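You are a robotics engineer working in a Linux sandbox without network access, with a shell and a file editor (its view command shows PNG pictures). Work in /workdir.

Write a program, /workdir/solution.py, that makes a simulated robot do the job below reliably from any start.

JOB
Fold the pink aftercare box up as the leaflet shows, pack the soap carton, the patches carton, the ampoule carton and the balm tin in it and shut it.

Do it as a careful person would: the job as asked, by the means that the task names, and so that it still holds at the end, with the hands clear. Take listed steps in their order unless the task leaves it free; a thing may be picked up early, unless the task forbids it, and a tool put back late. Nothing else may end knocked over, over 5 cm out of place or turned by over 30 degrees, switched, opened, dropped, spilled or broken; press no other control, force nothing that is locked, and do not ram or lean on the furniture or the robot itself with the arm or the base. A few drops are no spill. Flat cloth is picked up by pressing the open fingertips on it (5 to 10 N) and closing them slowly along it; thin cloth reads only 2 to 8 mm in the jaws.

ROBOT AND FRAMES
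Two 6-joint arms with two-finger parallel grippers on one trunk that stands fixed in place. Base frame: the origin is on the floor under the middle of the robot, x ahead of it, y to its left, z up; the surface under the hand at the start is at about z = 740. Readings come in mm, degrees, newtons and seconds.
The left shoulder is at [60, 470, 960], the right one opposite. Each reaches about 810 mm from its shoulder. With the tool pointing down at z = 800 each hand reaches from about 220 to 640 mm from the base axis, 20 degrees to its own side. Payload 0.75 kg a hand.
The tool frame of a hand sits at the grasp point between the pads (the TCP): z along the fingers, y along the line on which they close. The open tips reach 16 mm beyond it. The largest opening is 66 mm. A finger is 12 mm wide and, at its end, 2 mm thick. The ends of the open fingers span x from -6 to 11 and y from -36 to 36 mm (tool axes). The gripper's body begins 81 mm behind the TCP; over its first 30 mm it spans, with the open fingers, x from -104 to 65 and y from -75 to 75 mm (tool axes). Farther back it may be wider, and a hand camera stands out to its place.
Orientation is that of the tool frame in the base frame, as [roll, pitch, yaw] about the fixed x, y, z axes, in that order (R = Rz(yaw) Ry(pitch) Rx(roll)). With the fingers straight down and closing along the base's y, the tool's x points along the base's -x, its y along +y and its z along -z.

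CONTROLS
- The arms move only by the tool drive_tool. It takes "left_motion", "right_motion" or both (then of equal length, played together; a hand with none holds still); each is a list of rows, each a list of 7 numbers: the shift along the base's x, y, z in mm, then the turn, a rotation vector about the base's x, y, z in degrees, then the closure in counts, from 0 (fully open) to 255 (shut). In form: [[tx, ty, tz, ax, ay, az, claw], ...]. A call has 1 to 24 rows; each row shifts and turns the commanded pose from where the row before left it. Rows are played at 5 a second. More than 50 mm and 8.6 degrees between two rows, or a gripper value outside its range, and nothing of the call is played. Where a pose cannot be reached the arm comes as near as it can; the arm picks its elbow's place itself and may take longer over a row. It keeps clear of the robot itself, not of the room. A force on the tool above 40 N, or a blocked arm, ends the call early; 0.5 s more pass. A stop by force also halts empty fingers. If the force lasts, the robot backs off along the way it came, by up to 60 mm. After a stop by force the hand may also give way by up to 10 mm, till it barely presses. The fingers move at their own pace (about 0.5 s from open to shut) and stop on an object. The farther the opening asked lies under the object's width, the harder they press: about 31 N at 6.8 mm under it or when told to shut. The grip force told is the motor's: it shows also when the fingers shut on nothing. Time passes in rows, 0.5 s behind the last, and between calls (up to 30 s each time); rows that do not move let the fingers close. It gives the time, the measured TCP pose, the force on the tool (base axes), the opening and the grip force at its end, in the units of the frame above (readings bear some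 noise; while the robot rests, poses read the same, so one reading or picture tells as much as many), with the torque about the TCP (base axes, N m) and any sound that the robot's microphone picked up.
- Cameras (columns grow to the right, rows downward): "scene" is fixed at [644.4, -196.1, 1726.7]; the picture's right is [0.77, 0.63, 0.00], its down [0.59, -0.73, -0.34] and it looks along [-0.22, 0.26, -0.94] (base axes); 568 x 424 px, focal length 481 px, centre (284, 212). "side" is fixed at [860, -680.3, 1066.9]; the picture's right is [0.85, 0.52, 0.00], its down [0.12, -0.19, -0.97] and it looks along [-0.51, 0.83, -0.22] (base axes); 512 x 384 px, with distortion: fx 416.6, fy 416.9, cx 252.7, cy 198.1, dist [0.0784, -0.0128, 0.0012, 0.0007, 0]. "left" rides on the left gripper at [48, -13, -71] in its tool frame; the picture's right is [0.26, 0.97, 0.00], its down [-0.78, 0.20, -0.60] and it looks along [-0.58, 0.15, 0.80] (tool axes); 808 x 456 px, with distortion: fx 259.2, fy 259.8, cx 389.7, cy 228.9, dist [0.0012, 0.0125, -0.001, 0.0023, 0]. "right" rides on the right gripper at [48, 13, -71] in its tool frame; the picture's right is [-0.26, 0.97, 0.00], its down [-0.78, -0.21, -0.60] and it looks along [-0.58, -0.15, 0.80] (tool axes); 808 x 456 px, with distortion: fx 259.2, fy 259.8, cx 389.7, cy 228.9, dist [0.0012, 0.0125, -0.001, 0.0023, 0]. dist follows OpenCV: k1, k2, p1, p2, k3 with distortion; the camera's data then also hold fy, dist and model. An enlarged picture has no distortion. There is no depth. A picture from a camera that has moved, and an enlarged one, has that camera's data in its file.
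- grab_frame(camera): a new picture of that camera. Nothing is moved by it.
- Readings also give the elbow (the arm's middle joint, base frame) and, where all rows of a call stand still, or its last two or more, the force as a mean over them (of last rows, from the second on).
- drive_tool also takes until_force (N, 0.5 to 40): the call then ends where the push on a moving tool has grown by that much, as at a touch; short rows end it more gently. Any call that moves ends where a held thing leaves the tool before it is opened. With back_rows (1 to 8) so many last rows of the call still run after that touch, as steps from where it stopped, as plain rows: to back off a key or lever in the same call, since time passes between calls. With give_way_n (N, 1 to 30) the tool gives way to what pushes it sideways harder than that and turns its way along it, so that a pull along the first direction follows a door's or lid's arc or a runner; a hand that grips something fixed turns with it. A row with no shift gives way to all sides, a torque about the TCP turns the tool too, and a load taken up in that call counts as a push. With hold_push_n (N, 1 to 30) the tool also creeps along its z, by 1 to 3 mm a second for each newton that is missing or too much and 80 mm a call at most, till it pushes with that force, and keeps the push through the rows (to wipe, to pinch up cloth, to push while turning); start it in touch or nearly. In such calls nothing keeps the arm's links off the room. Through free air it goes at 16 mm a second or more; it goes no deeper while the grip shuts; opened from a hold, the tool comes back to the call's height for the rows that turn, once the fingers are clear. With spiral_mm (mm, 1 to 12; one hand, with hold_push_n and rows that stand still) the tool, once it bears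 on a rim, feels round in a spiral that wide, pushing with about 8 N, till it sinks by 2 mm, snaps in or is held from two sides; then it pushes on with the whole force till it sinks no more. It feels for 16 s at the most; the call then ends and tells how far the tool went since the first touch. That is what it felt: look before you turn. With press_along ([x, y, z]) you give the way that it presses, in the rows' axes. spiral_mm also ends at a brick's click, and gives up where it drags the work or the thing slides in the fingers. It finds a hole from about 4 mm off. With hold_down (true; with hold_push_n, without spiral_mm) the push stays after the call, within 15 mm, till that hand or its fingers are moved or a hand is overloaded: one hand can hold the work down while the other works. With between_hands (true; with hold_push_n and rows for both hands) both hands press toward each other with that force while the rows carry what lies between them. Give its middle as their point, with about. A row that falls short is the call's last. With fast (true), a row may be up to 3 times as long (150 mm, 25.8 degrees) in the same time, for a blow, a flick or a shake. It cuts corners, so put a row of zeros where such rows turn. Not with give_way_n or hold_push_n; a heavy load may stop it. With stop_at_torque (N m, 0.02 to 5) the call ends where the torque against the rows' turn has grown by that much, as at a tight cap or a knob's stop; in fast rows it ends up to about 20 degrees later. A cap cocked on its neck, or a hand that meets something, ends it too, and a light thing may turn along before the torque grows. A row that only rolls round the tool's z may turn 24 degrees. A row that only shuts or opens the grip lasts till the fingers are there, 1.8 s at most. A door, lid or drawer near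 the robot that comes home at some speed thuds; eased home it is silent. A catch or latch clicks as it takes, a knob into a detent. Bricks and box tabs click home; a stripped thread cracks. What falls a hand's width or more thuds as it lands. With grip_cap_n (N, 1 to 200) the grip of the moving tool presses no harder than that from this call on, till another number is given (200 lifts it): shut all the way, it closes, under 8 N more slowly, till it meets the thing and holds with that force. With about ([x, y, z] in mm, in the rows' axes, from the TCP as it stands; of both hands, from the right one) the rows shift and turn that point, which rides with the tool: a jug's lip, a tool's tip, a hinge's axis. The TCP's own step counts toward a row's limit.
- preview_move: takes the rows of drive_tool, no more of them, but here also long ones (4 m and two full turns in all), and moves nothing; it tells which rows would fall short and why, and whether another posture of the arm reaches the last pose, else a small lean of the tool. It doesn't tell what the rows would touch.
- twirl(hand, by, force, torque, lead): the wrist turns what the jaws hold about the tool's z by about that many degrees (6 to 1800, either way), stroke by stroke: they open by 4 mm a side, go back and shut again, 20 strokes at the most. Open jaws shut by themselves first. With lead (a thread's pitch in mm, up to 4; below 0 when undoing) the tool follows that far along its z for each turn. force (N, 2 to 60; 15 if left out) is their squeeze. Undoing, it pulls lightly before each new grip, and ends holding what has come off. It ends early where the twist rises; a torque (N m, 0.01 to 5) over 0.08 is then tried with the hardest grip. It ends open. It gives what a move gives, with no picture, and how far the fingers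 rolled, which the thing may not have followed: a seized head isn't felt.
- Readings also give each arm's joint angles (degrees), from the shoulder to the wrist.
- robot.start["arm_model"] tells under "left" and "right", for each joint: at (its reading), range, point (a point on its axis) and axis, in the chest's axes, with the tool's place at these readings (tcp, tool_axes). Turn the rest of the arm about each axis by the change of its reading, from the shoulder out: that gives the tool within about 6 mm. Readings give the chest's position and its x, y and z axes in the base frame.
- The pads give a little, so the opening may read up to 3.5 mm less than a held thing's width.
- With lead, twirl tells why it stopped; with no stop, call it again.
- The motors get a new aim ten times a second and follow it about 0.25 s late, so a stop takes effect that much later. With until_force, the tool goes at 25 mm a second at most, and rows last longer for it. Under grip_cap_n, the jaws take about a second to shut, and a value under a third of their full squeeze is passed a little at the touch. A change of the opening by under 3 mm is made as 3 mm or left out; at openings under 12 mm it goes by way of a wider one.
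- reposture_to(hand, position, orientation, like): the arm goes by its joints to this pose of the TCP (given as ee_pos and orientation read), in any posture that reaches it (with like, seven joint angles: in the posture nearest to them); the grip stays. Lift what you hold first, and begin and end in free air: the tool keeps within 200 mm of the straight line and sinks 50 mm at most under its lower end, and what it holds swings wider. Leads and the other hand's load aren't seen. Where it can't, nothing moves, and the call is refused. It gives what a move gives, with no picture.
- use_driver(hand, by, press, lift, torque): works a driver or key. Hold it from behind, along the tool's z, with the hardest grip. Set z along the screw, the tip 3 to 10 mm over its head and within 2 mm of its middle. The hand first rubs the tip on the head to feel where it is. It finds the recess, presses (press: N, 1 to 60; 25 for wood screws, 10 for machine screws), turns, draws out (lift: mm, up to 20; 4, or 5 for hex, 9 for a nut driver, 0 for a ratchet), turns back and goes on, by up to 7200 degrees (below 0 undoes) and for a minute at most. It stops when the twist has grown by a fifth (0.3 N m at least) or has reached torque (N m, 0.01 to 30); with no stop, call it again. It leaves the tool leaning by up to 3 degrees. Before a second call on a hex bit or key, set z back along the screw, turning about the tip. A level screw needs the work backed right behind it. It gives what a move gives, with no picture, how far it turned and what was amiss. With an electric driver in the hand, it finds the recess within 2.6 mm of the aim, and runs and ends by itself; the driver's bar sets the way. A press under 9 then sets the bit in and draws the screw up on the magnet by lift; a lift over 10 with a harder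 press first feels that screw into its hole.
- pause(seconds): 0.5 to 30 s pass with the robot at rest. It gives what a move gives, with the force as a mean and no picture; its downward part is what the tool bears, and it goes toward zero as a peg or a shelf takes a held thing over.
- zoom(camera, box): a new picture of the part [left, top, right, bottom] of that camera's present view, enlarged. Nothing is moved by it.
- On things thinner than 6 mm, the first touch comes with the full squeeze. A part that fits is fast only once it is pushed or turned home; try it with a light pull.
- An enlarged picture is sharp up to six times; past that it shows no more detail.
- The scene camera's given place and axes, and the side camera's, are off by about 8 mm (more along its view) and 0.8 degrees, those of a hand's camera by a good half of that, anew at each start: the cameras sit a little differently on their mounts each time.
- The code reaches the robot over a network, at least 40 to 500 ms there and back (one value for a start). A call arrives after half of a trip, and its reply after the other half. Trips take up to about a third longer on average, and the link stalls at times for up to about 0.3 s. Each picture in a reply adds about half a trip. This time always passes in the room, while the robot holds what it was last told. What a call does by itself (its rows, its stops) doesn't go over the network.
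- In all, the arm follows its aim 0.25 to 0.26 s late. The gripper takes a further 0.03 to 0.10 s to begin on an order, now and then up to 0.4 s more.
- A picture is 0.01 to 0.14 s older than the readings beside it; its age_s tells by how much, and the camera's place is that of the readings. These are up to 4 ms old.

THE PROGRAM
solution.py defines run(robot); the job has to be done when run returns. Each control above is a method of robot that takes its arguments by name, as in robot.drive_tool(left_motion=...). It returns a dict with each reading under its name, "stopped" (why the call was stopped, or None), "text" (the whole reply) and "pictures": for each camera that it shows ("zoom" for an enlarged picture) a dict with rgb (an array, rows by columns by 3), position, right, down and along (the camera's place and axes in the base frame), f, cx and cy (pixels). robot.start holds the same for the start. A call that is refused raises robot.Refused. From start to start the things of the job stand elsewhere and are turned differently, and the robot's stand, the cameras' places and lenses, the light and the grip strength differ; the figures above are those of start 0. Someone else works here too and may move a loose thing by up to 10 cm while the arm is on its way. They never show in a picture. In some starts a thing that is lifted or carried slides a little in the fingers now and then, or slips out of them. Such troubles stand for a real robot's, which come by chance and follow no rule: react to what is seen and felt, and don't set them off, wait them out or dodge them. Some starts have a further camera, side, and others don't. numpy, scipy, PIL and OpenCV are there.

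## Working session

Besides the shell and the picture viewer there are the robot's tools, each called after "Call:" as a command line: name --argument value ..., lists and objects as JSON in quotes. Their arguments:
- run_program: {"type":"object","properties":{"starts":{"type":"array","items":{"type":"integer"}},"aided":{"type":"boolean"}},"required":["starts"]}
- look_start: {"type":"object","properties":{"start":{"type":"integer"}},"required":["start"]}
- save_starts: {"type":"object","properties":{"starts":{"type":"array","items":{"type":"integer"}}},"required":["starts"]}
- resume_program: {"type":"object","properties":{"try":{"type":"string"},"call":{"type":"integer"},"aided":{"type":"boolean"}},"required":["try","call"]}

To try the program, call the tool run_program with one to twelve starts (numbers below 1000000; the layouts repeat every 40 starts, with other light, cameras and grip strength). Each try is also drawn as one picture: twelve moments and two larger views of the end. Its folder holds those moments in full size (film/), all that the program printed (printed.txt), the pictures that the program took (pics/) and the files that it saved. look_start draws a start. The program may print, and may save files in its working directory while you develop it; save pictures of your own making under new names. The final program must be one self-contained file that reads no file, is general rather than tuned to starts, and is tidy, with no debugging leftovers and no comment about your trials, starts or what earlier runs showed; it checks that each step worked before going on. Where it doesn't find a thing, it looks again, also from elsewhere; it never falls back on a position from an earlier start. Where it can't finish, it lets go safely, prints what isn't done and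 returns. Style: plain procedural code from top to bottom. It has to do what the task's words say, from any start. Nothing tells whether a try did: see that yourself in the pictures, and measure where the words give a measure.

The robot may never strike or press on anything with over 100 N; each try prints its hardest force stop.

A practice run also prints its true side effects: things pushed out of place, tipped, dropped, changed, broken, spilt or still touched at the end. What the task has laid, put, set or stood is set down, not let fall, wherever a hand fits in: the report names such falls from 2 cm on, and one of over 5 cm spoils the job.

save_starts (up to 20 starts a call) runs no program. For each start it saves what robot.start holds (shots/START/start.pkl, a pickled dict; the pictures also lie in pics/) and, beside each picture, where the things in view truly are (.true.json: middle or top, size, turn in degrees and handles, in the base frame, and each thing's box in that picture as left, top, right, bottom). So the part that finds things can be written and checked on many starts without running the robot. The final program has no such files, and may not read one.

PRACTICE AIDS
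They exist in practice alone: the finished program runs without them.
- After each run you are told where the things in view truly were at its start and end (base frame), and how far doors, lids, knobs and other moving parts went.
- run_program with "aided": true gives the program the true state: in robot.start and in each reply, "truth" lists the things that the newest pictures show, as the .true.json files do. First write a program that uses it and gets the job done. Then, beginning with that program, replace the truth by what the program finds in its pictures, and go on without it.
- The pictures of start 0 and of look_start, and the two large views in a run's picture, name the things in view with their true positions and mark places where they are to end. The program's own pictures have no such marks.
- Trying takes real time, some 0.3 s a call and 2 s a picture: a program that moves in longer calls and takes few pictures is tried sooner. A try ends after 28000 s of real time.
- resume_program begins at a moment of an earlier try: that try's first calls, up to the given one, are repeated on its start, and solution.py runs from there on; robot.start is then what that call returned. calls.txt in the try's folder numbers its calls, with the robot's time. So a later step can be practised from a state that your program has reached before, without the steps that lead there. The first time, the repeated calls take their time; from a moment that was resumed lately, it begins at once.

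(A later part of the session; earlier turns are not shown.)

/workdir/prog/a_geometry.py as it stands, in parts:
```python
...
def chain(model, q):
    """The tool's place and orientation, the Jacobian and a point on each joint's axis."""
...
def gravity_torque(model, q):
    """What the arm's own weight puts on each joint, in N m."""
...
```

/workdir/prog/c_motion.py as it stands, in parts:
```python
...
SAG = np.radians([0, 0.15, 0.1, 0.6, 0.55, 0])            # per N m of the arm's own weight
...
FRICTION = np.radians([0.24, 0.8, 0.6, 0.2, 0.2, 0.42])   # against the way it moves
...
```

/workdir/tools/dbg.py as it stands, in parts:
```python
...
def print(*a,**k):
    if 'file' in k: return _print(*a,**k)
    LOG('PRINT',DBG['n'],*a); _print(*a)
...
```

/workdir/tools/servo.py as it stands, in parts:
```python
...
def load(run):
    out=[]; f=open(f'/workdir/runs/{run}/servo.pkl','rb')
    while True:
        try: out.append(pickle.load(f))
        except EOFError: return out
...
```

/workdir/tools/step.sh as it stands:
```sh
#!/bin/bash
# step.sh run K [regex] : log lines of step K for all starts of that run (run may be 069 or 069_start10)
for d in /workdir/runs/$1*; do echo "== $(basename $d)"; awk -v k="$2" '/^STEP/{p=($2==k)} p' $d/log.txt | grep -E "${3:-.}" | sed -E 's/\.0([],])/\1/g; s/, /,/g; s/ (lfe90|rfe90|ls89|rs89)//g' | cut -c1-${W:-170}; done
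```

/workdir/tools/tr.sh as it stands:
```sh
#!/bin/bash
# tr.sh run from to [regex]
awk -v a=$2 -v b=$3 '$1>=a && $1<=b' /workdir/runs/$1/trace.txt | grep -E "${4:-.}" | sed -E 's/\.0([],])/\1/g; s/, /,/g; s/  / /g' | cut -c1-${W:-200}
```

```bash
cd /workdir && cat tools/pics.py; cat prog/b_vision.py; python tools/pics.py 069_start19 719 768 750 762
```

```text
# pics.py run n1 n2 ... : sheet of the pictures taken at these (program) call numbers -> /tmp/a.png
import sys; A=sys.argv[1:]; sys.argv=sys.argv[:1]
exec(open('/workdir/tools/show.py').read())
ims=[]
for a in A:
    if '_' in a: d='/workdir/runs/'+a; continue
    im=cv2.imread(picfile(d,int(a)))[:,:,::-1].copy(); im=cv2.resize(im,(520,int(520*im.shape[0]/im.shape[1]))); cv2.putText(im,a,(5,20),0,.7,(255,0,0),2); ims.append(im)
util.sheet(ims,'/tmp/a.png',2 if len(ims)<5 else 3,1.0)

# ---------------------------------------------------------------- pictures

def to_pixels(view, points):
    """Where points given in the camera's axes show, and whether they lie within the picture."""
    depth = np.maximum(points[..., 2], 1.0)
    x, y = np.clip(points[..., 0] / depth, -3, 3), np.clip(points[..., 1] / depth, -3, 3)
    k1, k2, p1, p2, k3 = view['dist']
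    r2 = x * x + y * y
    radial = 1 + r2 * (k1 + r2 * (k2 + r2 * k3))
    u = view['f'] * (x * radial + 2 * p1 * x * y + p2 * (r2 + 2 * x * x)) + view['cx']
    v = view['fy'] * (y * radial + 2 * p2 * x * y + p1 * (r2 + 2 * y * y)) + view['cy']
    height, width = view['rgb'].shape[:2]
    inside = (points[..., 2] > 15) & (r2 < 3.6) & (u > 3) & (u < width - 4) & (v > 3) & (v < height - 4)
    return np.stack([u, v], -1), inside


def to_rays(view, pixels):
    matrix = np.array([[view['f'], 0, view['cx']], [0, view['fy'], view['cy']], [0, 0, 1]])
    xy = cv2.undistortPoints(np.asarray(pixels, float).reshape(-1, 1, 2), matrix, view['dist'])[:, 0]
    return np.c_[xy, np.ones(len(xy))]


def sample(image, pixels):
    return map_coordinates(image, [pixels[..., 1], pixels[..., 0]], order=1, mode='nearest')


def make_view(picture, R, t):
    """A picture with its camera's axes and place, and the maps that the fits work on."""
    view = dict(rgb=picture['rgb'], R=R, t=t, f=picture['f'], fy=picture.get('fy', picture['f']),
                cx=picture['cx'], cy=picture['cy'], dist=np.array(picture.get('dist', [0.0] * 5), float))
    smooth = cv2.GaussianBlur(picture['rgb'].astype(np.float32), (0, 0), 0.8)
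    red, green, blue = np.moveaxis(smooth, 2, 0)
    view['light'] = light = smooth.max(2)
    # red clips first in a bright picture; on card and wood alike it lies a third above green
    red = np.maximum(red, green * (1 + np.clip(np.minimum(red - 246, (256 - green) / 3) / 20, 0, 0.33)) * (red > 246))
    # about 0.7 for the card, lit or shaded, and about 0 for wood and greys
    colour = red - smooth.min(2)
    view['pink'] = np.clip((red + blue - 2 * green) / (colour + 15), 0, 0.8) * (blue < red)
    view['card'] = np.clip((view['pink'] - 0.35) / 0.15, -1, 1)
    view['open'] = np.ones_like(light)
    # the robot's own dark parts hide what is behind them
    dark = (light < 0.48 * np.percentile(light, 85)) & (cv2.blur(colour, (5, 5)) < 0.3 * light + 4)
    hide(view, cv2.morphologyEx(dark.astype(np.uint8), cv2.MORPH_OPEN, np.ones((9, 9), np.uint8)))
    # what is burnt out to white may be anything
    hide(view, cv2.morphologyEx((smooth.min(2) > 243).astype(np.uint8), cv2.MORPH_OPEN, np.ones((5, 5), np.uint8)))
    return view


def hide(view, mask):
    """Takes these pixels, and a margin round them, out of the fits."""
    view['open'] *= 1 - cv2.dilate(mask, np.ones((7, 7), np.uint8))
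    view['card'] *= view['open']


def find_steps(image, valid, pixels, normals, reach):
    """Along each normal, the offset and the size of the best drop in the image within the reach."""
    s = np.arange(-reach - 1.5, reach + 1.6, 0.5)
    line = pixels[:, None] + normals[:, None] * s[:, None]
    value, usable = sample(image, line), sample(valid, line) > 0.99
    drop = np.maximum(value[:, :-6] - value[:, 6:], 0) * (usable[:, :-6] & usable[:, 6:])
    s = s[3:-3]
    best = np.argmax(drop * (1 - 0.5 * (s / reach) ** 2), 1)
    weight = drop ** 2 * np.exp(-0.5 * ((s - s[best][:, None]) / 1.5) ** 2) + 1e-12
    return (weight * s).sum(1) / weight.sum(1), drop[np.arange(len(best)), best]


def edge_normals(view, points, along, outward):
    """Pixels of edge points (camera axes), whether they show, and the edges' normals in the picture."""
    pixels, inside = to_pixels(view, points)
    tangent = to_pixels(view, points + 0.5 * along)[0] - pixels
    normals = tangent[:, ::-1] * (1, -1) / (np.linalg.norm(tangent, axis=1)[:, None] + 1e-9)
    side = ((to_pixels(view, points + 0.5 * outward)[0] - pixels) * normals).sum(1)
    return pixels, inside, normals * np.sign(side)[:, None]


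def normal_gradient(view, points, normals):
    """How far an edge shifts in the picture, across itself, per mm that its point moves."""
    pixels = to_pixels(view, points)[0]
    return np.stack([((to_pixels(view, points + 0.1 * step)[0] - pixels) * normals).sum(1) * 10
                     for step in np.eye(3)], 1)


def robust_step(J, offset, weight, reach, stiffness, moved):
    """The step that best explains the edges' offsets, heeding outliers little, with a pull back to the start.

    Returns it with its information matrix and what is left of each offset.
    """
    step = np.zeros(len(moved))
    for k in range(5):
        heed = weight / (1 + ((offset - J @ step) / max(0.8, reach / (1 + k))) ** 2)
        information = J.T @ (J * heed[:, None]) + np.diag(stiffness)
        step = np.linalg.solve(information, J.T @ (heed * offset) - stiffness * moved)
    return step, information, offset - J @ step


# ---------------------------------------------------------------- seeing the box

def camera_in(box, view):
    return box[0].T @ view['R'], (view['t'] - box[1]) @ box[0]


def box_edges(view, box, frames):
    """The edge points at which pink should give way to something else in this view."""
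    R, eye = camera_in(box, view)
    face = frames[0][EDGE_PANEL, :, 2]
    outward = np.einsum('nij,nj->ni', frames[0][EDGE_PANEL], EDGE_NORMAL)
    points = placed(frames, EDGE_PANEL, EDGE_PLACE)
    sight = eye - points
    sight /= np.linalg.norm(sight, axis=1)[:, None]
    facing = (sight * face).sum(1)
    points = points + face * np.sign(facing)[:, None] * CARD / 2
    pixels, inside, normals = edge_normals(view, (points - eye) @ R, np.cross(face, outward) @ R, outward @ R)
    keep = inside & (np.abs(facing) > 0.12) & (sample(view['open'], pixels) > 0.99)
    if not keep.any():
        return points[keep], pixels[keep], normals[keep], EDGE_PANEL[keep]
    points, pixels, normals, panel = points[keep], pixels[keep], normals[keep], EDGE_PANEL[keep]
    cut_shows = (EDGE_CUT & ((sight * outward).sum(1) > 0.4))[keep]
    within = first_hit(frames, eye, to_rays(view, pixels - 2 * normals) @ R.T)
    beyond = first_hit(frames, eye, to_rays(view, pixels + 5 * normals) @ R.T)
    keep = (within == panel) & ((beyond < 0) | cut_shows)
    return points[keep], pixels[keep], normals[keep], panel[keep]


def search_box(view, box, angles, shift, turn, unsure=()):
    """The box frame, within this shift and turn on the table, that best matches the pink.

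    Panels that move with the unsure creases are left out.
    """
    frames = panel_frames(angles)
    sure = ~MOVES_WITH[:, [NAMES.index(name) for name in unsure]].any(1)
    faces = placed(frames, FACE_PANEL, FACE_PLACE)[sure[FACE_PANEL]]
    rim = placed(frames, EDGE_PANEL, EDGE_PLACE + 6 * EDGE_NORMAL)[sure[EDGE_PANEL]][::2]
    centre = faces.mean(0) * (1, 1, 0)
    for step, thin in ((12, 3), (5, 1), (2, 1)):
        R, eye = camera_in(box, view)
        clear = rim[first_hit(frames, eye, rim - eye) < 0]
        points = np.vstack([faces, clear])[::thin]
        sign = np.r_[np.ones(len(faces)), -np.ones(len(clear))][::thin]
        card = cv2.GaussianBlur(view['card'], (0, 0), step / 3)
        offsets = np.arange(-(shift // step), shift // step + 1) * step
        shifts = np.array([(x, y, 0) for x in offsets for y in offsets], float)
        best = (-np.inf, None, None)
        for yaw in np.arange(-(turn // (step / 2.5)), turn // (step / 2.5) + 1) * step / 2.5:
            moved = (points - centre) @ turned(UP, yaw).T + centre
            pixels, inside = to_pixels(view, ((moved - eye) @ R)[None] + (shifts @ R)[:, None])
            pixels = (pixels * inside[..., None] + 0.5).astype(int)
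            match = card[pixels[..., 1], pixels[..., 0]] * inside * sign
            score = np.where(match < 0, 3 * match, match).sum(1)
            score -= 0.3 * np.minimum(np.linalg.norm(shifts, axis=1) + 2.5 * abs(yaw), 30) / thin
            if score.max() > best[0]:
                best = (score.max(), yaw, shifts[score.argmax()])
        spin = turned(UP, best[1])
        box = (box[0] @ spin, box[1] + box[0] @ (best[2] + centre - spin @ centre))
        shift, turn = step + 3, step / 2.5 + 1.3
    return box


def pink_covered(view, box, frames):
    """How many points of a coarse grid in the picture the card would cover that are pink, less those that are not."""
    if 'grid' not in view:
        height, width = view['card'].shape
        v, u = np.mgrid[4:height:7, 4:width:7].reshape(2, -1)
        known = view['open'][v, u] > 0
        view['grid'] = to_rays(view, np.c_[u, v][known]), view['card'][v, u][known]
    rays, card = view['grid']
    R, eye = camera_in(box, view)
    return card[first_hit(frames, eye, rays @ R.T) >= 0].sum()


def fit_box(view, box, angles, doubt, sway):
    """Fits the box frame and the creases to the card's edges.

    doubt gives the spread of each crease that may be fitted, sway that of the frame's height and tilt.
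    Returns the frame, the angles, their spreads and the number and share of the edge points found.
    """
    names = list(doubt)
    index = [NAMES.index(name) for name in names]
    angles, (R, t) = dict(angles), box
    stiffness = 1 / np.array([8, 8, sway[0], sway[1], sway[1], 3] + [doubt[name] for name in names]) ** 2
    moved = np.zeros(len(stiffness))
    for reach in (20, 14, 9, 6, 4, 3, 3) if sway[0] > 5 else (10, 7, 4, 3, 3):
        frames = panel_frames(angles)
        points, pixels, normals, panel = box_edges(view, (R, t), frames)
        if len(points) < 10:
            return dict(box=(R, t), angles=angles, spread=dict(doubt), found=0, share=0.0, sure=np.inf, score=-np.inf)
        offset, drop = find_steps(view['pink'], view['open'], pixels, normals, reach)
        R_camera, eye = camera_in((R, t), view)
        gradient = normal_gradient(view, (points - eye) @ R_camera, normals) @ R_camera.T
        columns = [gradient, np.radians(np.cross(points, gradient))]
        for name, j in zip(names, index):
            lever = points - frames[0][j] @ [*PANELS[name][1], 0] - frames[1][j]
            swing = np.cross(frames[0][j] @ CREASE_AXIS[name], lever)
            columns.append((np.radians((swing * gradient).sum(1)) * MOVES_WITH[panel, j])[:, None])
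        step, information, miss = robust_step(np.hstack(columns), offset, 0.25 * (drop > 0.15), reach, stiffness, moved)
        moved += step
        R, t = R @ rotation(np.radians(step[3:6])), t + R @ step[:3]
        for name, change in zip(names, step[6:]):
            angles[name] += change
    covariance = np.linalg.inv(information)
    spread = np.sqrt(np.diag(covariance))
    found = (drop > 0.15) & (np.abs(miss) < 2)
    score = (np.where(found, 1 - 0.25 * miss ** 2, -1).sum() + pink_covered(view, (R, t), panel_frames(angles))
             - 0.5 * stiffness @ moved ** 2)
    return dict(box=(R, t), angles=angles, spread=dict(zip(names, spread[6:])), found=int(found.sum()),
                share=found.mean(), sure=max(spread[0], spread[1]), covariance=covariance[:6, :6], score=score)
```

View /tmp/a.png

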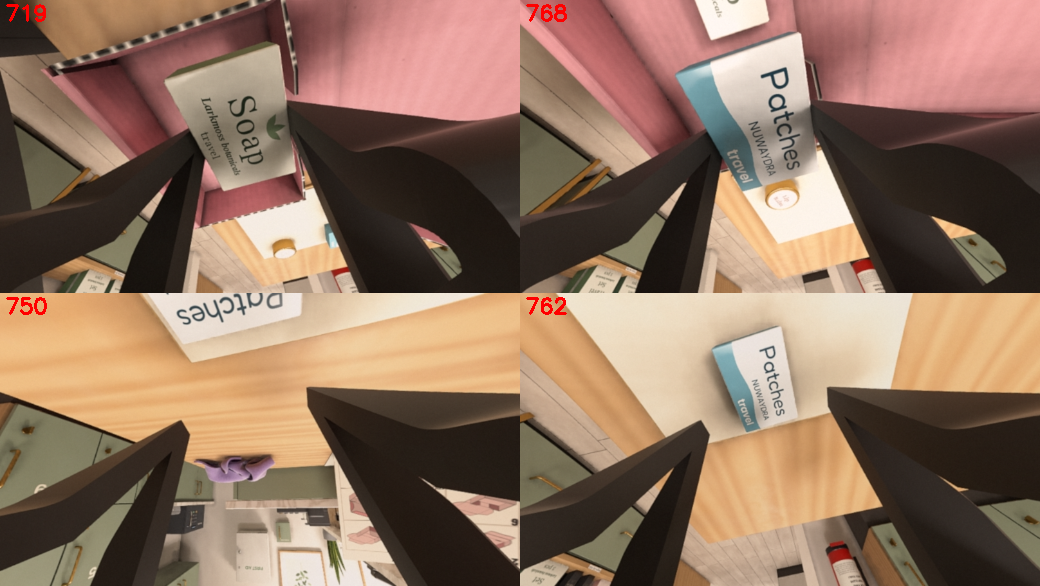

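```bash
cd /workdir && tools/step.sh 069 5 | cut -c1-150 | grep -v "look.*\(slide_blank\|arrange\|pin \)" | grep "==\|press_tabs\|heard\|PRINT\|roll_front" | head -120
```

```text
== 069_start10
   roll_front 343 ->  
   ~ press_tabs_home 353 fw90 iw118 wt61 ls88 rs88 rbe-5 [389,92,-31,9]
   ~ press_tabs_home 359 fw90 iw118 wt61 ls88 rs88 rbe-5 [390,93,-31,9]
   ~ press_tabs_home 365 fw90 iw119 wt61 ls88 rs88 rbe-5 [389,95,-31,10]
   ~ press_tabs_home 368 iw101 fw89 wt47 lfe89 ls86 rs87 bw2 rbe-5 [389,94,-32,9]
   press_tabs_home 371 2 ->  
   roll_front 420 ->  
  TEXT 428 ['heard: click,click']
   ~ press_tabs_home 430 fw90 iw100 wt81 rbe-5 [377,91,-33,4]
   ~ press_tabs_home 433 wt90 iw91 fw90 rbe-5 [375,93,-32,2]
   press_tabs_home 436 2 ->  
== 069_start14
   roll_front 409 ->  
   ~ press_tabs_home 418 iw120 fw90 wt60 ls88 rs88 rbe-5 [385,104,-32,0]
   ~ press_tabs_home 424 iw119 fw90 wt60 ls88 rs88 rbe-5 [383,104,-32,1]
   ~ press_tabs_home 430 iw120 fw90 wt60 ls88 rs88 rbe-5 [381,105,-32,2]
   ~ press_tabs_home 433 rfe89 ls86 lfe89 iw100 fw88 wt45 rs86 rbe-5 [349,113,-30,1]
   press_tabs_home 435 2 ->  
   roll_front 481 ->  
  TEXT 489 ['heard: click,click']
   ~ press_tabs_home 491 iw100 wt80 fw90 rs90 rbe-5 [365,90,-32,0]
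   ~ press_tabs_home 494 wt88 iw93 fw90 rs90 rbe-5 [365,90,-32,0]
   press_tabs_home 497 2 ->  
== 069_start15
   roll_front 368 ->  
   ~ press_tabs_home 378 iw118 fw90 wt62 ls88 rs88 rbe-8 [377,106,-31,2]
  TEXT 382 ['heard: click,click']
   ~ press_tabs_home 384 iw98 fw90 wt82 rbe-8 [376,107,-31,1]
   ~ press_tabs_home 387 wt92 iw88 fw90 ls90 rs90 rbe-8 [375,112,-28,0]
   press_tabs_home 390 2 ->  
== 069_start16
   roll_front 370 ->  
  TEXT 377 ['heard: click,click']
   ~ press_tabs_home 379 fw90 iw98 wt82 [379,101,-33,3]
   ~ press_tabs_home 382 iw90 fw90 wt91 [378,101,-33,1]
   press_tabs_home 384 2 ->  
== 069_start18
   roll_front 374 ->  
   ~ press_tabs_home 383 iw119 fw90 wt60 ls88 rs88 rbe-11 [363,98,-31,1]
   ~ press_tabs_home 389 iw119 fw90 wt60 ls88 rs88 rbe-11 [362,98,-31,1]
   ~ press_tabs_home 395 iw119 fw90 wt60 ls88 rs88 rbe-11 [363,99,-32,0]
   ~ press_tabs_home 398 iw95 wt41 fw88 lfe89 rfe89 ls85 rs88 rbe-11 [371,98,-43,0]
   press_tabs_home 400 2 ->  
   roll_front 467 ->  
   ~ press_tabs_home 477 iw119 fw90 wt60 ls88 rs88 rbe-10 [365,96,-37,1]
   ~ press_tabs_home 483 iw119 fw90 wt60 ls88 rs88 rbe-10 [365,96,-38,0]
   ~ press_tabs_home 489 iw119 fw90 wt60 ls88 rs88 rbe-10 [364,96,-39,0]
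   ~ press_tabs_home 492 iw89 wt42 fw84 lfe89 rfe89 ls88 rs88 rbe-10 [368,96,-44,0]
   press_tabs_home 495 2 ->  
   roll_front 519 ->  
   ~ press_tabs_home 528 iw119 fw90 wt61 ls88 rs88 rbe-10 [377,96,-38,0]
   ~ press_tabs_home 534 iw119 fw90 wt61 ls88 rs88 rbe-10 [377,96,-39,0]
   ~ press_tabs_home 540 iw119 fw90 wt61 ls88 rs88 rbe-10 [377,96,-39,0]
   ~ press_tabs_home 543 iw99 fw88 wt44 rfe89 lfe89 rs88 ls87 rbe-10 [380,87,-55,0]
   press_tabs_home 545 2 ->  
   roll_front 640 ->  
   ~ press_tabs_home 649 iw119 fw90 wt60 ls88 rs88 rbe-10 [366,99,-35,1]
   ~ press_tabs_home 655 iw119 fw90 wt60 ls88 rs88 rbe-10 [367,99,-35,0]
   ~ press_tabs_home 661 iw119 fw90 wt61 ls88 rs88 rbe-10 [367,99,-36,0]
   ~ press_tabs_home 664 iw94 wt44 fw86 rfe89 lfe89 ls88 rs88 rbe-10 [363,95,-36,0]
   press_tabs_home 666 2 ->  
PRINT 669 Could not roll the front wall in: the front wall does not hold
   roll_front 700 ->  
  TEXT 708 ['heard: click,click']
   ~ press_tabs_home 710 iw100 fw90 wt81 rbe-10 [373,94,-36,0]
   ~ press_tabs_home 713 wt91 iw89 fw90 rbe-10 [373,98,-34,0]
   press_tabs_home 716 2 ->  
== 069_start19
   roll_front 321 ->  
   ~ press_tabs_home 331 fw90 iw119 wt61 ls88 rs88 rbe-7 [378,105,-32,13]
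   ~ press_tabs_home 337 fw90 iw119 wt60 ls88 rs88 rbe-7 [380,106,-34,15]
   ~ press_tabs_home 343 fw90 iw119 wt60 ls88 rs88 rbe-7 [379,108,-33,17]
   ~ press_tabs_home 346 fw89 iw105 wt48 ls87 rs87 bw2 rbe-7 [380,103,-37,19]
   press_tabs_home 349 2 ->  
   roll_front 372 ->  
   ~ press_tabs_home 381 iw117 fw90 wt62 ls88 rs88 rbe-7 [376,100,-32,0]
   ~ press_tabs_home 387 iw117 fw90 wt63 ls88 rs88 rbe-7 [375,100,-32,0]
   ~ press_tabs_home 393 iw116 fw90 wt64 ls88 rs88 rbe-7 [375,100,-32,0]
   ~ press_tabs_home 396 iw107 fw90 wt69 ls88 rs88 rbe-7 [375,101,-32,0]
   press_tabs_home 398 2 ->  
   roll_front 424 ->  
   ~ press_tabs_home 433 iw105 fw90 wt75 rbe-7 [370,99,-32,0]
  TEXT 437 ['heard: click,click']
   ~ press_tabs_home 439 iw100 fw90 wt80 rbe-7 [369,99,-32,0]
   ~ press_tabs_home 442 iw98 fw90 wt82 rbe-7 [369,100,-32,0]
   press_tabs_home 444 2 ->  
```

```bash
cd /workdir && for a in "10 420 430" "14 409 418" "14 481 491" "16 370 379" "18 374 383" "18 467 477" "18 700 710"; do set -- $a; echo "== $a"; tools/tr.sh 069_start$1 $2 $3 | sed 's/press_tabs_home/p/' | cut -c1-100; done
```

```text
== 10 420 430
420 roll_front r [15.9,-66.2,15.3] off [0.9,-3.1,0.3] F [0,2,-4] w 9.0/9 g 9.0
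421 unpin l [-36.9,55.7,13.6] off [6.4,-2,9] F [1,0,-4] w 0.0/0 g 23.8
422 rise l [-37,56.4,103.9] off [6.3,-1.3,8.9] F [-1,1,-3] w 0.0/0 g 24.2
423 rise l [-38,55.4,103.7] off [5.3,-2.3,8.7] F [5,-1,-1] w 0.0/0 g 24.3 r [15.7,-65.1,17] off [0.7
424 p l [-74.4,-61.1,64.9] off [-2.3,1.3,-3.1] F [-1,2,2] w 0.0/0 g 24.2
425 p l [-72,-63.6,57.5] off [-0.1,-1,3.4] F [-5,3,21] w 0.0/0 g 24.3
426 p r [19.1,-65.3,17] off [4,-2.3,2] F [1,-0,-6] w 8.1/9 g 30.8
427 p l [-71.9,-64.3,57.3] off [0,-1.7,3.2] F [1,-2,34] w 0.0/0 g 24.3
428 p r [18.4,-64,18.9] off [3.3,-1,3.9] F [0,-3,-5] w 9.1/9 g 6.1
429 p l [-73.2,-62.3,55.4] off [-1.3,0.2,1.4] F [1,-1,30] w 0.0/0 g 24.3 r [18.3,-64.1,18.9] off [3.
== 14 409 418
409 roll_front r [13.8,-62.7,16.1] off [-1.3,0.3,1.1] F [0,6,-2] w 10.1/9 g 9.7
410 unpin l [-46.3,43,7.2] off [2.9,-0.8,2.7] F [-2,1,-2] w 0.0/0 g 0.0
411 rise l [-49.4,43.1,96] off [-0.1,-0.8,1.1] F [0,1,-4] w 0.0/0 g 0.1
412 p l [-74.7,-59.5,64.8] off [-2.7,2.9,-3.1] F [1,-0,1] w 0.0/0 g 0.1
413 p l [-78.8,-58.6,43.9] off [-6.5,3.7,-9.9] F [-0,-1,3] w 0.0/0 g 0.0
414 p r [13.4,-60.3,16.4] off [-1.6,2.6,1.4] F [-0,3,-2] w 8.2/9 g 25.5
415 p l [-81,-56.4,40.1] off [-8.5,5.8,-13.6] F [3,-0,17] w 0.0/0 g 0.0
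416 p r [12.7,-60.1,16.4] off [-2.2,2.6,1.4] F [1,-3,-0] w 8.8/9 g 7.4
417 p l [-81.2,-56.2,40] off [-8.7,5.9,-13.7] F [2,-1,18] w 0.0/0 g 0.0 r [13.1,-60.1,16.3] off [-1.
== 14 481 491
481 roll_front r [14.6,-60.6,23.7] off [-0.4,2.2,8.7] F [-0,3,0] w 9.0/9 g 12.8
482 unpin l [-45.8,51.3,13.7] off [5.9,-4.4,9.2] F [0,-1,-4] w 0.0/0 g 25.5
483 rise l [-47.3,51.8,102.5] off [4.3,-3.9,7.5] F [0,-0,-5] w 0.0/0 g 25.9
484 rise l [-48,52.5,102.4] off [3.6,-3.2,7.3] F [2,-1,-2] w 0.0/0 g 25.7 r [14.1,-60.8,23.6] off [-
485 p l [-75.6,-62.5,67.3] off [-3.5,0,-0.7] F [1,-1,2] w 0.0/0 g 25.9
486 p l [-74.2,-62.9,54.3] off [-2.2,-0.4,0.3] F [-2,2,13] w 0.0/0 g 26.6
487 p r [14.2,-61,23.5] off [-0.8,1.8,8.5] F [1,5,0] w 8.2/9 g 25.7
488 p l [-74.4,-63.4,53.9] off [-2.4,-0.8,-0.1] F [3,-2,26] w 0.0/0 g 25.9
489 p r [13.7,-61.2,23.5] off [-1.3,1.7,8.5] F [-1,5,-0] w 9.2/9 g 6.7
490 p l [-74.5,-62.1,51.9] off [-2.4,0.4,-2.1] F [2,-2,24] w 0.0/0 g 25.8 r [13.7,-61.2,23.5] off [-
== 16 370 379
370 roll_front r [11.2,-66.1,6.1] off [-3.8,-2.8,-8.9] F [-2,4,-4] w 8.7/9 g 17.5
371 unpin l [-39.8,57.5,8.5] off [3.6,-2.3,3.9] F [1,-1,-3] w 0.0/0 g 0.0
372 rise l [-42.7,59.2,95.3] off [0.7,-0.7,0.3] F [-1,0,-4] w 0.0/0 g 0.0
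373 p l [-74.5,-61.6,64.9] off [-2.4,0.8,-3] F [1,-0,2] w 0.0/0 g 0.0
374 p l [-71.2,-64.4,58.9] off [0.6,-1.9,4.7] F [-7,2,21] w 0.0/0 g 0.1
375 p r [22.1,-64.4,7.7] off [7,-1.2,-7.2] F [2,12,-6] w 8.4/9 g 25.9
376 p l [-72,-63.6,58.4] off [-0.1,-1.1,4.3] F [-3,1,32] w 0.0/0 g 0.0
377 p r [21.6,-64.2,8.3] off [6.5,-1.1,-6.6] F [-1,-4,-5] w 9.0/9 g 6.4
378 p l [-72.4,-62.6,56.3] off [-0.4,-0.1,2.3] F [-2,1,32] w 0.0/0 g 0.0 r [21.4,-64.4,8.3] off [6.3
== 18 374 383
374 roll_front r [17.6,-61.9,20.9] off [2.6,1,5.9] F [3,3,-0] w 14.1/9 g 8.0
375 unpin l [-35.7,58.3,8.2] off [2.4,-1.3,3.6] F [-1,1,-4] w 0.0/0 g 22.1
376 rise l [-38.9,58.7,99.2] off [-0.9,-0.9,4.2] F [-0,-0,-4] w 0.0/0 g 22.0
377 p l [-74.2,-65.4,66.9] off [-2.2,-2.9,-1.1] F [1,0,3] w 0.0/0 g 21.7
378 p l [-73.8,-66.6,54.3] off [-1.9,-4,0.2] F [2,-2,10] w 0.0/0 g 22.2
379 p r [13.2,-63.5,19.7] off [-1.8,-0.6,4.7] F [0,6,1] w 8.0/9 g 28.0
380 p l [-74.1,-66.1,54.1] off [-2.1,-3.5,-0] F [3,-3,22] w 0.0/0 g 21.8
381 p r [13.2,-64,19.7] off [-1.8,-1.1,4.7] F [1,-6,1] w 8.7/9 g 6.3
382 p l [-74.2,-65.9,53.9] off [-2.2,-3.3,-0.2] F [2,-4,26] w 0.0/0 g 21.7 r [13.1,-64.6,19.6] off [
== 18 467 477
467 roll_front r [14.9,-61.9,21.6] off [-0.1,1,6.6] F [-0,7,5] w 9.5/9 g 8.5
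468 unpin l [-29.3,60,14.4] off [6.9,-3.2,9.8] F [0,1,-4] w 0.0/0 g 14.3
469 rise l [-30.4,61.8,106.7] off [5.7,-1.4,11.7] F [-0,1,-3] w 0.0/0 g 13.8
470 rise l [-30.2,62,106.4] off [5.8,-1.3,11.4] F [1,0,1] w 0.0/0 g 14.8 r [14.4,-62.1,21.6] off [-0
471 p l [-76.3,-64.1,65.7] off [-4.1,-1.6,-2.3] F [1,-0,3] w 0.0/0 g 13.8
472 p l [-75.6,-65.8,55.2] off [-3.5,-3.3,1.2] F [-5,2,14] w 0.0/0 g 14.9
473 p r [14.8,-62,21.6] off [-0.2,0.9,6.6] F [0,8,4] w 8.0/9 g 28.1
474 p l [-75.4,-64.7,55] off [-3.3,-2.2,1] F [-2,-0,29] w 0.0/0 g 13.7
475 p r [14.6,-61.9,21.5] off [-0.3,0.9,6.5] F [0,-5,1] w 8.7/9 g 6.6
476 p l [-75.4,-64.6,55] off [-3.3,-2,1] F [-2,-2,34] w 0.0/0 g 14.0 r [14.8,-62.1,21.4] off [-0.2,0
== 18 700 710
700 roll_front r [14,-62.1,16.6] off [-1,0.8,1.6] F [-1,14,-0] w 8.7/9 g 8.9
701 unpin l [-28.8,57.9,14.8] off [7.4,-4.6,10.2] F [-0,-1,-4] w 0.0/0 g 0.0
702 rise l [-29.7,59.4,103.3] off [6.3,-3.2,8.2] F [-0,-0,-4] w 0.0/0 g 0.0
703 rise l [-31.4,59.7,103.8] off [4.8,-2.9,8.8] F [1,-0,-0] w 0.0/0 g 0.1 r [13.9,-62.2,16.7] off [
704 p l [-73.6,-60.1,63.5] off [-1.5,2.4,-4.5] F [0,0,1] w 0.0/0 g 0.1
705 p l [-71.7,-62.5,59.5] off [0.1,0,5.4] F [-7,4,20] w 0.0/0 g 1.0
706 p r [15.6,-63.5,16.7] off [0.6,-0.5,1.7] F [1,2,-0] w 8.4/9 g 28.2
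707 p l [-71.6,-62.2,59.4] off [0.3,0.4,5.3] F [1,1,34] w 0.0/0 g 0.1
708 p r [15.5,-64.4,16.6] off [0.5,-1.4,1.6] F [2,-2,0] w 9.1/9 g 6.5
709 p l [-71.6,-60.4,57.4] off [0.4,2.1,3.4] F [-0,1,32] w 0.0/0 g 0.1 r [15.5,-64.4,16.6] off [0.5,
```

```bash
cd /workdir && tools/tr.sh 069_start19 312 346 | sed 's/press_tabs_home/p/' | cut -c1-100; tools/tr.sh 069_start19 372 381 | sed 's/press_tabs_home/p/' | cut -c1-100; python tools/pics.py 069_start19 331 346 069_start10 353 069_start14 418
```

```text
312 bear_down r [14.4,-50.8,40.7] off [-0.6,4.3,7.4] F [-0,-5,18] w 34.2/30 g 9.1
313 bear_down r [14.3,-52,36.4] off [-0.7,3.2,3.1] F [-0,-2,18] w 32.4/30 g 9.0
314 bear_down r [14.5,-53.5,31.9] off [-0.6,4.4,5.1] F [-1,11,18] w 29.4/23 g 9.3
315 bear_down r [14.2,-55.9,27] off [-0.9,2.1,0.2] F [-1,12,19] w 25.2/23 g 6.6
316 bear_down STOP r [14.5,-66.4,4] off [-0.6,-4.3,-18.1] F [0,7,-2] w 14.8/15 g 1.9
317 bear_down STOP l [-43.1,55.3,5.6] off [-0.9,-0.9,1.1] F [2,-0,-0] w 0.0/0 g 20.7
318 bear_down r [15.6,-72.3,3.2] off [0.5,-9.7,-18.9] F [-0,4,2] w 14.6/15 g 1.6
319 bear_down l [-44.9,55.6,4.8] off [-2.5,-0.6,0.4] F [3,-3,11] w 0.0/0 g 20.8
320 bear_down r [15.4,-73,2.5] off [0.3,-10.4,-19.6] F [-0,6,2] w 14.6/15 g 1.5
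321 roll_front r [22.5,-67.3,8.9] off [7.3,-4,-6.1] F [3,2,-8] w 10.0/9 g 9.0
322 unpin l [-34.9,57.8,13.6] off [7,1.7,9] F [-1,1,-3] w 0.0/0 g 21.0
323 rise l [-36.1,57.8,103.4] off [5.9,1.6,8.4] F [-0,1,-4] w 0.0/0 g 21.1
324 rise l [-36.1,56.8,102.9] off [5.8,0.6,7.9] F [4,1,0] w 0.0/0 g 21.1 r [15.9,-57.9,23] off [0.9,
325 p l [-74.2,-62.9,67.3] off [-2.2,-0.5,-0.7] F [1,-0,4] w 0.0/0 g 21.8
326 p l [-74.8,-64.3,55.5] off [-2.9,-1.8,1.5] F [-5,1,15] w 0.0/0 g 20.9
327 p r [16.5,-55.7,25.1] off [1.4,6.9,10] F [-0,10,-5] w 8.2/9 g 26.9
328 p l [-74.8,-64.6,55.2] off [-2.8,-2.1,1.1] F [1,-1,29] w 0.0/0 g 21.3
329 p r [16.3,-55.3,25.2] off [1.3,7.3,10.1] F [1,10,-6] w 8.8/9 g 7.3
330 p l [-74.8,-64.6,55.1] off [-2.8,-2.1,1.1] F [1,-1,29] w 0.0/0 g 21.3 r [16.3,-55.3,25.2] off [1
332 p l [-75.5,-64.9,51.5] off [-3.4,-2.3,-2.5] F [1,-1,5] w 0.0/0 g 21.8
333 p r [15.9,-55.3,26.7] off [0.9,7.2,11.7] F [1,-3,-3] w 8.4/9 g 26.9
334 p l [-82.1,-64.8,44.8] off [-9.8,-2.5,-9] F [3,-4,19] w 0.0/0 g 21.3
335 p r [14,-53.6,29.1] off [-1,8.7,14] F [0,3,-2] w 9.2/9 g 5.7
336 p l [-83.1,-63.6,44.4] off [-10.6,-1.3,-9.4] F [2,-3,21] w 0.0/0 g 21.3 r [13.8,-53.7,29.4] off 
338 p l [-75.6,-64.3,50.9] off [-3.5,-1.8,-3] F [1,-0,2] w 0.0/0 g 20.9
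339 p r [14.6,-54.4,31] off [-0.4,8.1,15.9] F [0,-8,-3] w 8.4/9 g 26.6
340 p l [-82.1,-64.2,44.8] off [-9.7,-1.8,-9] F [4,-6,20] w 0.0/0 g 20.6
341 p r [13,-52.2,32.6] off [-2,10.1,17.5] F [0,6,0] w 9.0/9 g 5.7
342 p l [-82.4,-63.8,45] off [-9.9,-1.4,-8.8] F [3,-5,21] w 0.0/0 g 21.4 r [12.9,-52.2,32.6] off [-2
344 p r [12,-50.6,36.2] off [-2.9,11.6,20.8] F [1,-3,-2] w 40.4/40 g 0.6
345 p l [-84,-63.4,44] off [-11.5,-1,-9.7] F [0,-3,21] w 0.0/0 g 20.8 r [12.4,-50.7,36.3] off [-2.6,
372 roll_front r [14.7,-63.6,15.5] off [-0.4,-0.6,0.6] F [-1,4,1] w 8.4/9 g 18.8
373 unpin l [-24.7,52.7,14.6] off [8.4,-4,9.8] F [-0,-1,-4] w 0.0/0 g 0.1
374 rise l [-24.6,54.3,103.6] off [8.5,-2.5,8.4] F [0,1,-3] w 0.0/0 g 0.0
375 p l [-66.6,-65.4,74.7] off [5.1,-2.7,6.5] F [1,1,2] w 0.0/0 g 0.1
376 p l [-68,-65.9,61.1] off [3.6,-3.2,6.9] F [-2,1,13] w 0.0/0 g 0.1
377 p r [15.1,-63.9,15.5] off [-0,-0.8,0.5] F [0,3,-0] w 8.4/9 g 18.1
378 p l [-68.5,-65.6,60.6] off [3.2,-2.9,6.4] F [1,-1,27] w 0.0/0 g 0.0
379 p r [14.8,-63.9,15.4] off [-0.2,-0.9,0.5] F [-1,4,-1] w 8.4/9 g 18.0
380 p l [-68.7,-65.5,60.8] off [3.1,-2.8,6.6] F [-1,-1,27] w 0.0/0 g 0.0 r [14.6,-64,15.4] off [-0.4
```

View /tmp/a.png

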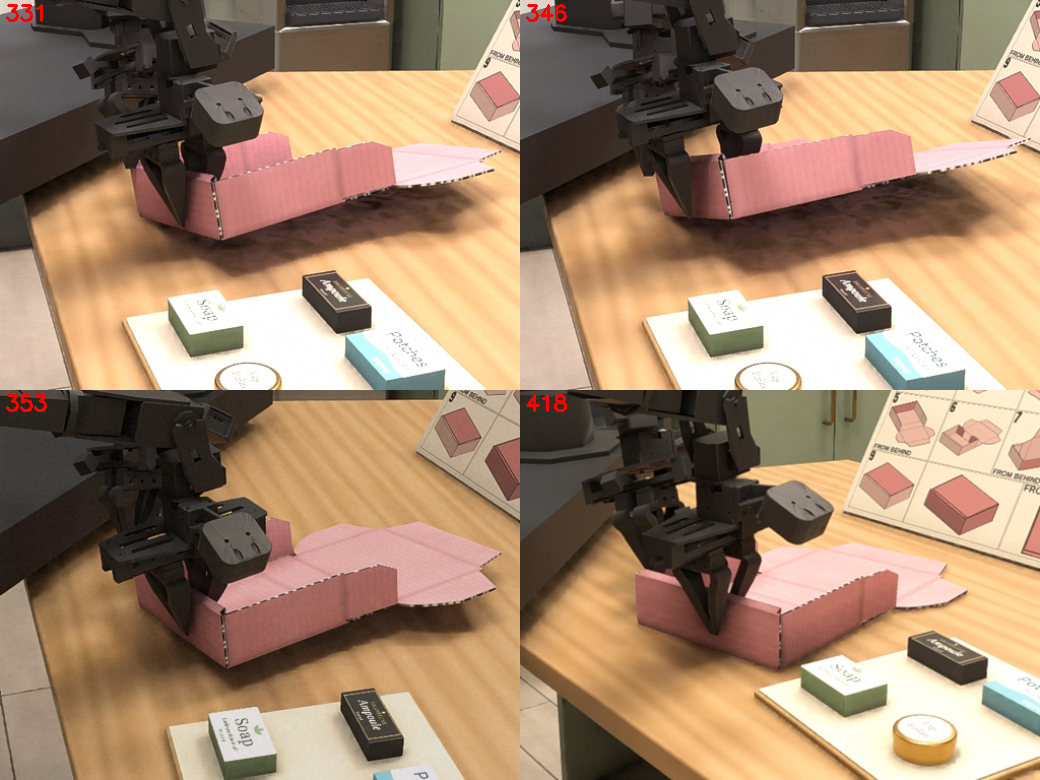

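```bash
cd /workdir && cat tools/servo.py; grep -h "STOP" runs/069*/trace.txt | awk '{print $2,$4}' | sort | uniq -c; grep -h -i -m3 "left the tool" -r runs/069_start19/*.txt | cut -c1-400; sed -n 316,322p runs/069_start19/calls.txt | cut -c1-300
```

```text
# servo.py run.. : joint residuals (read - command) in free air against the servo model
import sys,glob,pickle,numpy as np
for f_ in sorted(glob.glob('/workdir/prog/[ac]_*.py')): exec(open(f_).read())
S=pickle.load(open('/workdir/shots/5/start.pkl','rb')); M={h:arm_model(S,h) for h in HANDS}
def load(run):
    out=[]; f=open(f'/workdir/runs/{run}/servo.pkl','rb')
    while True:
        try: out.append(pickle.load(f))
        except EOFError: return out
if __name__=='__main__':
  np.set_printoptions(precision=2,suppress=True,linewidth=200)
  for run in sys.argv[1:]:
    for d in load(run):
        if d['adrift'] or abs(d['load']).max()>0: continue
        g=gravity_torque(M[d['hand']],d['read']); e=np.degrees(d['read']-d['command']); r=e-np.degrees(SAG*g-FRICTION*d['way'])
        print(d['n'],d['hand'][0],d['fn'][:8].ljust(8),'res',r,'way',d['way'].round().astype(int),'g',g[1:5])
      3 bear_down l
      8 bear_down r
      3 bend_panel l
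      9 end_pinch l
      2 set_down r
316 622.8 s drive_tool
317 623.8 s drive_tool
318 624.6 s drive_tool
319 625.4 s drive_tool
320 626.2 s drive_tool
321 630.6 s drive_tool
322 632.8 s drive_tool
```

```bash
cd /workdir && cat > /tmp/adr.py <<'E'
import sys,glob; A=sys.argv[1:]; sys.argv=sys.argv[:1]
exec(open('/workdir/tools/servo.py').read())
np.set_printoptions(precision=1,suppress=True,linewidth=200)
for run in sorted(glob.glob('/workdir/runs/069*')):
    run=run.split('/')[-1]; stops=[l.split()[:4] for l in open(f'/workdir/runs/{run}/trace.txt') if 'STOP' in l]
    D=load(run); seen=set()
    for d in D:
        if not d['adrift'] or abs(d['load']).max()>0 or d['fn'] not in('rise','end_pinch','set_down'): continue
        st=[s for s in stops if int(s[0])<d['n']][-1]
        if chain(M[d['hand']],d['read'])[0][2]<800 or (st[0],d['hand']) in seen: continue
        seen.add((st[0],d['hand']))
        pre=[x for x in D if x['hand']==d['hand'] and not x['adrift'] and x['n']<int(st[0])][-1]
        g=gravity_torque(M[d['hand']],d['read']); e=np.degrees(d['read']-d['command']); r=e-np.degrees(SAG*g-FRICTION*d['way'])
        print(run[-2:],*st,d['hand'][0],'res',r,'-sag',-np.degrees(SAG*g),'cmd-read before',np.degrees(pre['command']-pre['read']))
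E
python /tmp/adr.py; grep -rh "left the tool" runs/0[45]*/*.txt | head -2 | cut -c1-600
```

```text
10 340 bear_down STOP r l res [ 0.4 -0.6 -1.  -0.5  0.3  0.4] -sag [-0.  -1.  -0.3  0.1 -0.  -0. ] cmd-read before [-0.3  1.8  0.2 -1.5  0.1  0. ]
10 340 bear_down STOP r r res [-0.   0.1 -2.9 -0.4  1.5  0.4] -sag [-0.  -1.6 -0.4 -0.1 -0.  -0. ] cmd-read before [0.4 1.6 0.4 0.1 1.4 0.2]
10 416 bear_down STOP l l res [ 0.3 -0.6 -1.1 -0.5  0.2  1. ] -sag [-0.  -1.  -0.3  0.1 -0.  -0. ] cmd-read before [ 0.   1.4  0.8 -1.2 -0.5 -0.1]
10 416 bear_down STOP l r res [-0.2 -0.6 -1.7 -0.1  0.6  0. ] -sag [-0.  -1.5 -0.4 -0.1 -0.  -0. ] cmd-read before [ 0.4  0.8 -0.1  0.1  1.2  0.3]
14 120 bend_panel STOP l l res [-0.2 -1.1 -0.7  0.   0.  -0.3] -sag [-0.  -0.9 -0.3  0.  -0.   0. ] cmd-read before [-0.3  0.7  0.1 -0.2 -2.  -0.4]
14 476 bear_down STOP r l res [ 0.5 -0.7 -0.5  0.  -0.3 -0. ] -sag [-0.  -1.  -0.3  0.1 -0.  -0. ] cmd-read before [-0.   1.3  1.  -1.5 -0.3  0.6]
14 476 bear_down STOP r r res [ 0.1 -0.6 -1.8  0.1  1.   0.3] -sag [-0.  -1.5 -0.4 -0.1 -0.  -0. ] cmd-read before [-1.4  0.7  1.7 -0.6  1.6  0. ]
14 636 bend_panel STOP l l res [ 0.2 -0.1 -0.9 -0.2 -0.1  0.5] -sag [-0.  -0.8 -0.4 -0.1  0.  -0. ] cmd-read before [ 0.1 -0.4 -0.5  0.3  0.8 -0.8]
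15 144 bend_panel STOP l l res [ 0.1 -0.9 -0.7 -0.4 -0.3  0.6] -sag [-0.  -0.9 -0.3  0.  -0.   0. ] cmd-read before [ 0.1  1.2 -0.7  0.3 -1.7 -0.1]
15 240 end_pinch STOP l r res [-0.3 -1.   0.7 -0.3  0.2  0.3] -sag [-0.  -0.7 -0.4 -0.  -0.  -0. ] cmd-read before [-0.  -1.  -0.3 -0.   0.1  0.6]
15 240 end_pinch STOP l l res [ 0.2 -0.6 -0.7 -0.3 -0.   0.5] -sag [-0.  -1.4 -0.4 -0.  -0.   0. ] cmd-read before [ 0.   2.4  0.5  2.4 -2.1 -1.2]
15 363 bear_down STOP r l res [ 0.4 -0.6 -0.7 -0.2 -0.   0.1] -sag [-0.  -1.  -0.3  0.1 -0.  -0. ] cmd-read before [-0.3  1.5  0.7 -1.1 -0.3 -0.2]
15 363 bear_down STOP r r res [ 0.1 -0.5 -2.   0.1  1.3  0.4] -sag [-0.  -1.6 -0.4 -0.  -0.  -0. ] cmd-read before [-0.8  1.4  0.2 -0.4  0.6  0.1]
16 114 end_pinch STOP l r res [-0.4 -0.9  0.3  0.3  0.1 -0.1] -sag [-0.  -0.7 -0.4  0.  -0.  -0. ] cmd-read before [ 0.1 -1.4  0.1  0.   0.1  1. ]
16 114 end_pinch STOP l l res [-0.  -1.  -0.6 -0.3  0.2  0.1] -sag [-0.  -0.8 -0.3  0.   0.  -0. ] cmd-read before [-0.3  0.1 -0.2 -0.1 -1.7 -0.4]
16 457 end_pinch STOP l r res [-0.2 -0.8  0.1 -0.2 -0.2 -0.3] -sag [-0.  -0.7 -0.4 -0.  -0.  -0. ] cmd-read before [-0.5 -1.4  0.1  0.3  0.2 -0.4]
16 457 end_pinch STOP l l res [ 0.2 -0.5 -0.9 -0.1  0.3  0.6] -sag [-0.  -1.3 -0.4 -0.  -0.   0. ] cmd-read before [ 0.1  1.5  1.2  1.3 -2.1 -0.6]
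18 95 end_pinch STOP l r res [ 0.2 -0.9 -0.3 -0.1  0.3  0.3] -sag [-0.  -0.7 -0.4 -0.  -0.1 -0. ] cmd-read before [-0.4 -2.1  0.8  0.2  0.2  0.2]
18 95 end_pinch STOP l l res [ 0.4 -1.3 -0.8 -0.3  0.7  0.6] -sag [-0.  -0.8 -0.3  0.   0.  -0. ] cmd-read before [-0.1  0.1 -0.4 -0.1 -0.9 -0.4]
18 210 end_pinch STOP l r res [-0.6 -0.8  0.2 -0.2  0.4  0.2] -sag [-0.  -0.7 -0.4 -0.  -0.  -0. ] cmd-read before [ 0.4 -1.   0.3  0.  -0.3  0.8]
18 210 end_pinch STOP l l res [-0.  -0.9 -0.3  0.1  0.4  0.4] -sag [-0.  -1.4 -0.4 -0.  -0.   0. ] cmd-read before [-0.7  2.2  1.   1.3 -2.6 -0.8]
18 302 end_pinch STOP l r res [-0.1 -1.2 -0.3  0.1  0.3  0. ] -sag [-0.  -0.7 -0.4 -0.  -0.1 -0. ] cmd-read before [-0.1 -0.4  0.8  0.1 -1.4  0.5]
18 302 end_pinch STOP l l res [-0.1 -0.7 -1.7 -0.1  1.1 -0.5] -sag [-0.  -1.4 -0.4  0.  -0.  -0. ] cmd-read before [-0.6  0.5  0.7 -1.5 -0.2 -0.3]
18 463 bear_down STOP l l res [ 0.3 -1.1 -0.9 -0.4  0.3  0.8] -sag [-0.  -1.1 -0.4  0.1  0.  -0. ] cmd-read before [-0.5  1.5  0.8 -2.6 -0.3  0. ]
18 463 bear_down STOP l r res [-0.  -0.5 -2.1  0.   0.8  0.3] -sag [-0.  -1.5 -0.4 -0.  -0.  -0. ] cmd-read before [ 0.  -0.3 -0.6  0.   0.3  0.2]
18 697 bear_down STOP r l res [ 0.5 -0.6 -0.9  0.1 -0.1  0.3] -sag [-0.  -1.1 -0.4  0.1  0.  -0. ] cmd-read before [-0.6  1.5  0.7 -2.3 -0.1  0.1]
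18 697 bear_down STOP r r res [-0.   0.  -2.6  0.3  0.7  0.3] -sag [-0.  -1.5 -0.4 -0.  -0.  -0. ] cmd-read before [ 0.3 -0.2  0.5 -0.1  0.7  0.4]
19 145 end_pinch STOP l r res [ 0.  -0.9  0.5 -0.1  0.3  0.2] -sag [-0.  -0.7 -0.4 -0.  -0.   0. ] cmd-read before [-0.4 -1.1 -0.2  0.  -0.   0.3]
19 145 end_pinch STOP l l res [ 0.1 -0.6 -1.   0.2  0.1  0.4] -sag [-0.  -1.5 -0.4 -0.  -0.   0. ] cmd-read before [ 0.3  1.6  0.6  1.2 -1.5 -0.7]
19 191 end_pinch STOP l r res [ 0.1 -0.8  0.  -0.2  0.2  0.2] -sag [-0.  -0.7 -0.4 -0.  -0.   0. ] cmd-read before [-0.4 -1.5  0.4  0.  -0.1  0.3]
19 191 end_pinch STOP l l res [ 0.1 -0.6 -0.8  0.3  0.2  0. ] -sag [-0.  -1.4 -0.4 -0.  -0.   0. ] cmd-read before [-0.1  2.5  0.7  1.1 -2.  -0.4]
19 317 bear_down STOP l l res [-0.1 -0.7 -1.  -0.7  0.4  0.8] -sag [-0.  -1.  -0.3  0.1 -0.  -0. ] cmd-read before [-0.1  1.6  0.5 -1.2 -0.3  0.2]
19 317 bear_down STOP l r res [ 0.1  0.5 -3.5  0.2  1.4  0.3] -sag [-0.  -1.6 -0.4 -0.1 -0.  -0. ] cmd-read before [-0.4  2.2  1.5 -0.2  1.5  0. ]
19 520 end_pinch STOP l r res [-0.1 -0.9  0.2 -0.2 -0.2 -0.3] -sag [-0.  -0.7 -0.4 -0.  -0.   0. ] cmd-read before [-0.3 -1.2  0.1 -0.  -0.1 -0.4]
19 520 end_pinch STOP l l res [ 0.1 -0.8 -0.6  0.1 -0.2  0. ] -sag [-0.  -1.3 -0.4 -0.  -0.   0. ] cmd-read before [ -0.3   1.6   3.1 -12.3   0.4  12.3]
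19 828 set_down STOP r r res [ 0.1  3.3  1.4 -0.4 -5.7 -0.3] -sag [-0.  -1.5 -0.4  0.   0.   0. ] cmd-read before [ -6.5  -1.7  -2.6  -9.2 -13.5  56.3]
  TEXT 448 ['stopped in row 2 (left hand): the held thing left the tool; the commanded pose is now the measured one']
STOP 448 stopped in row 2 (left hand): the held thing left the tool; the commanded pose i
```

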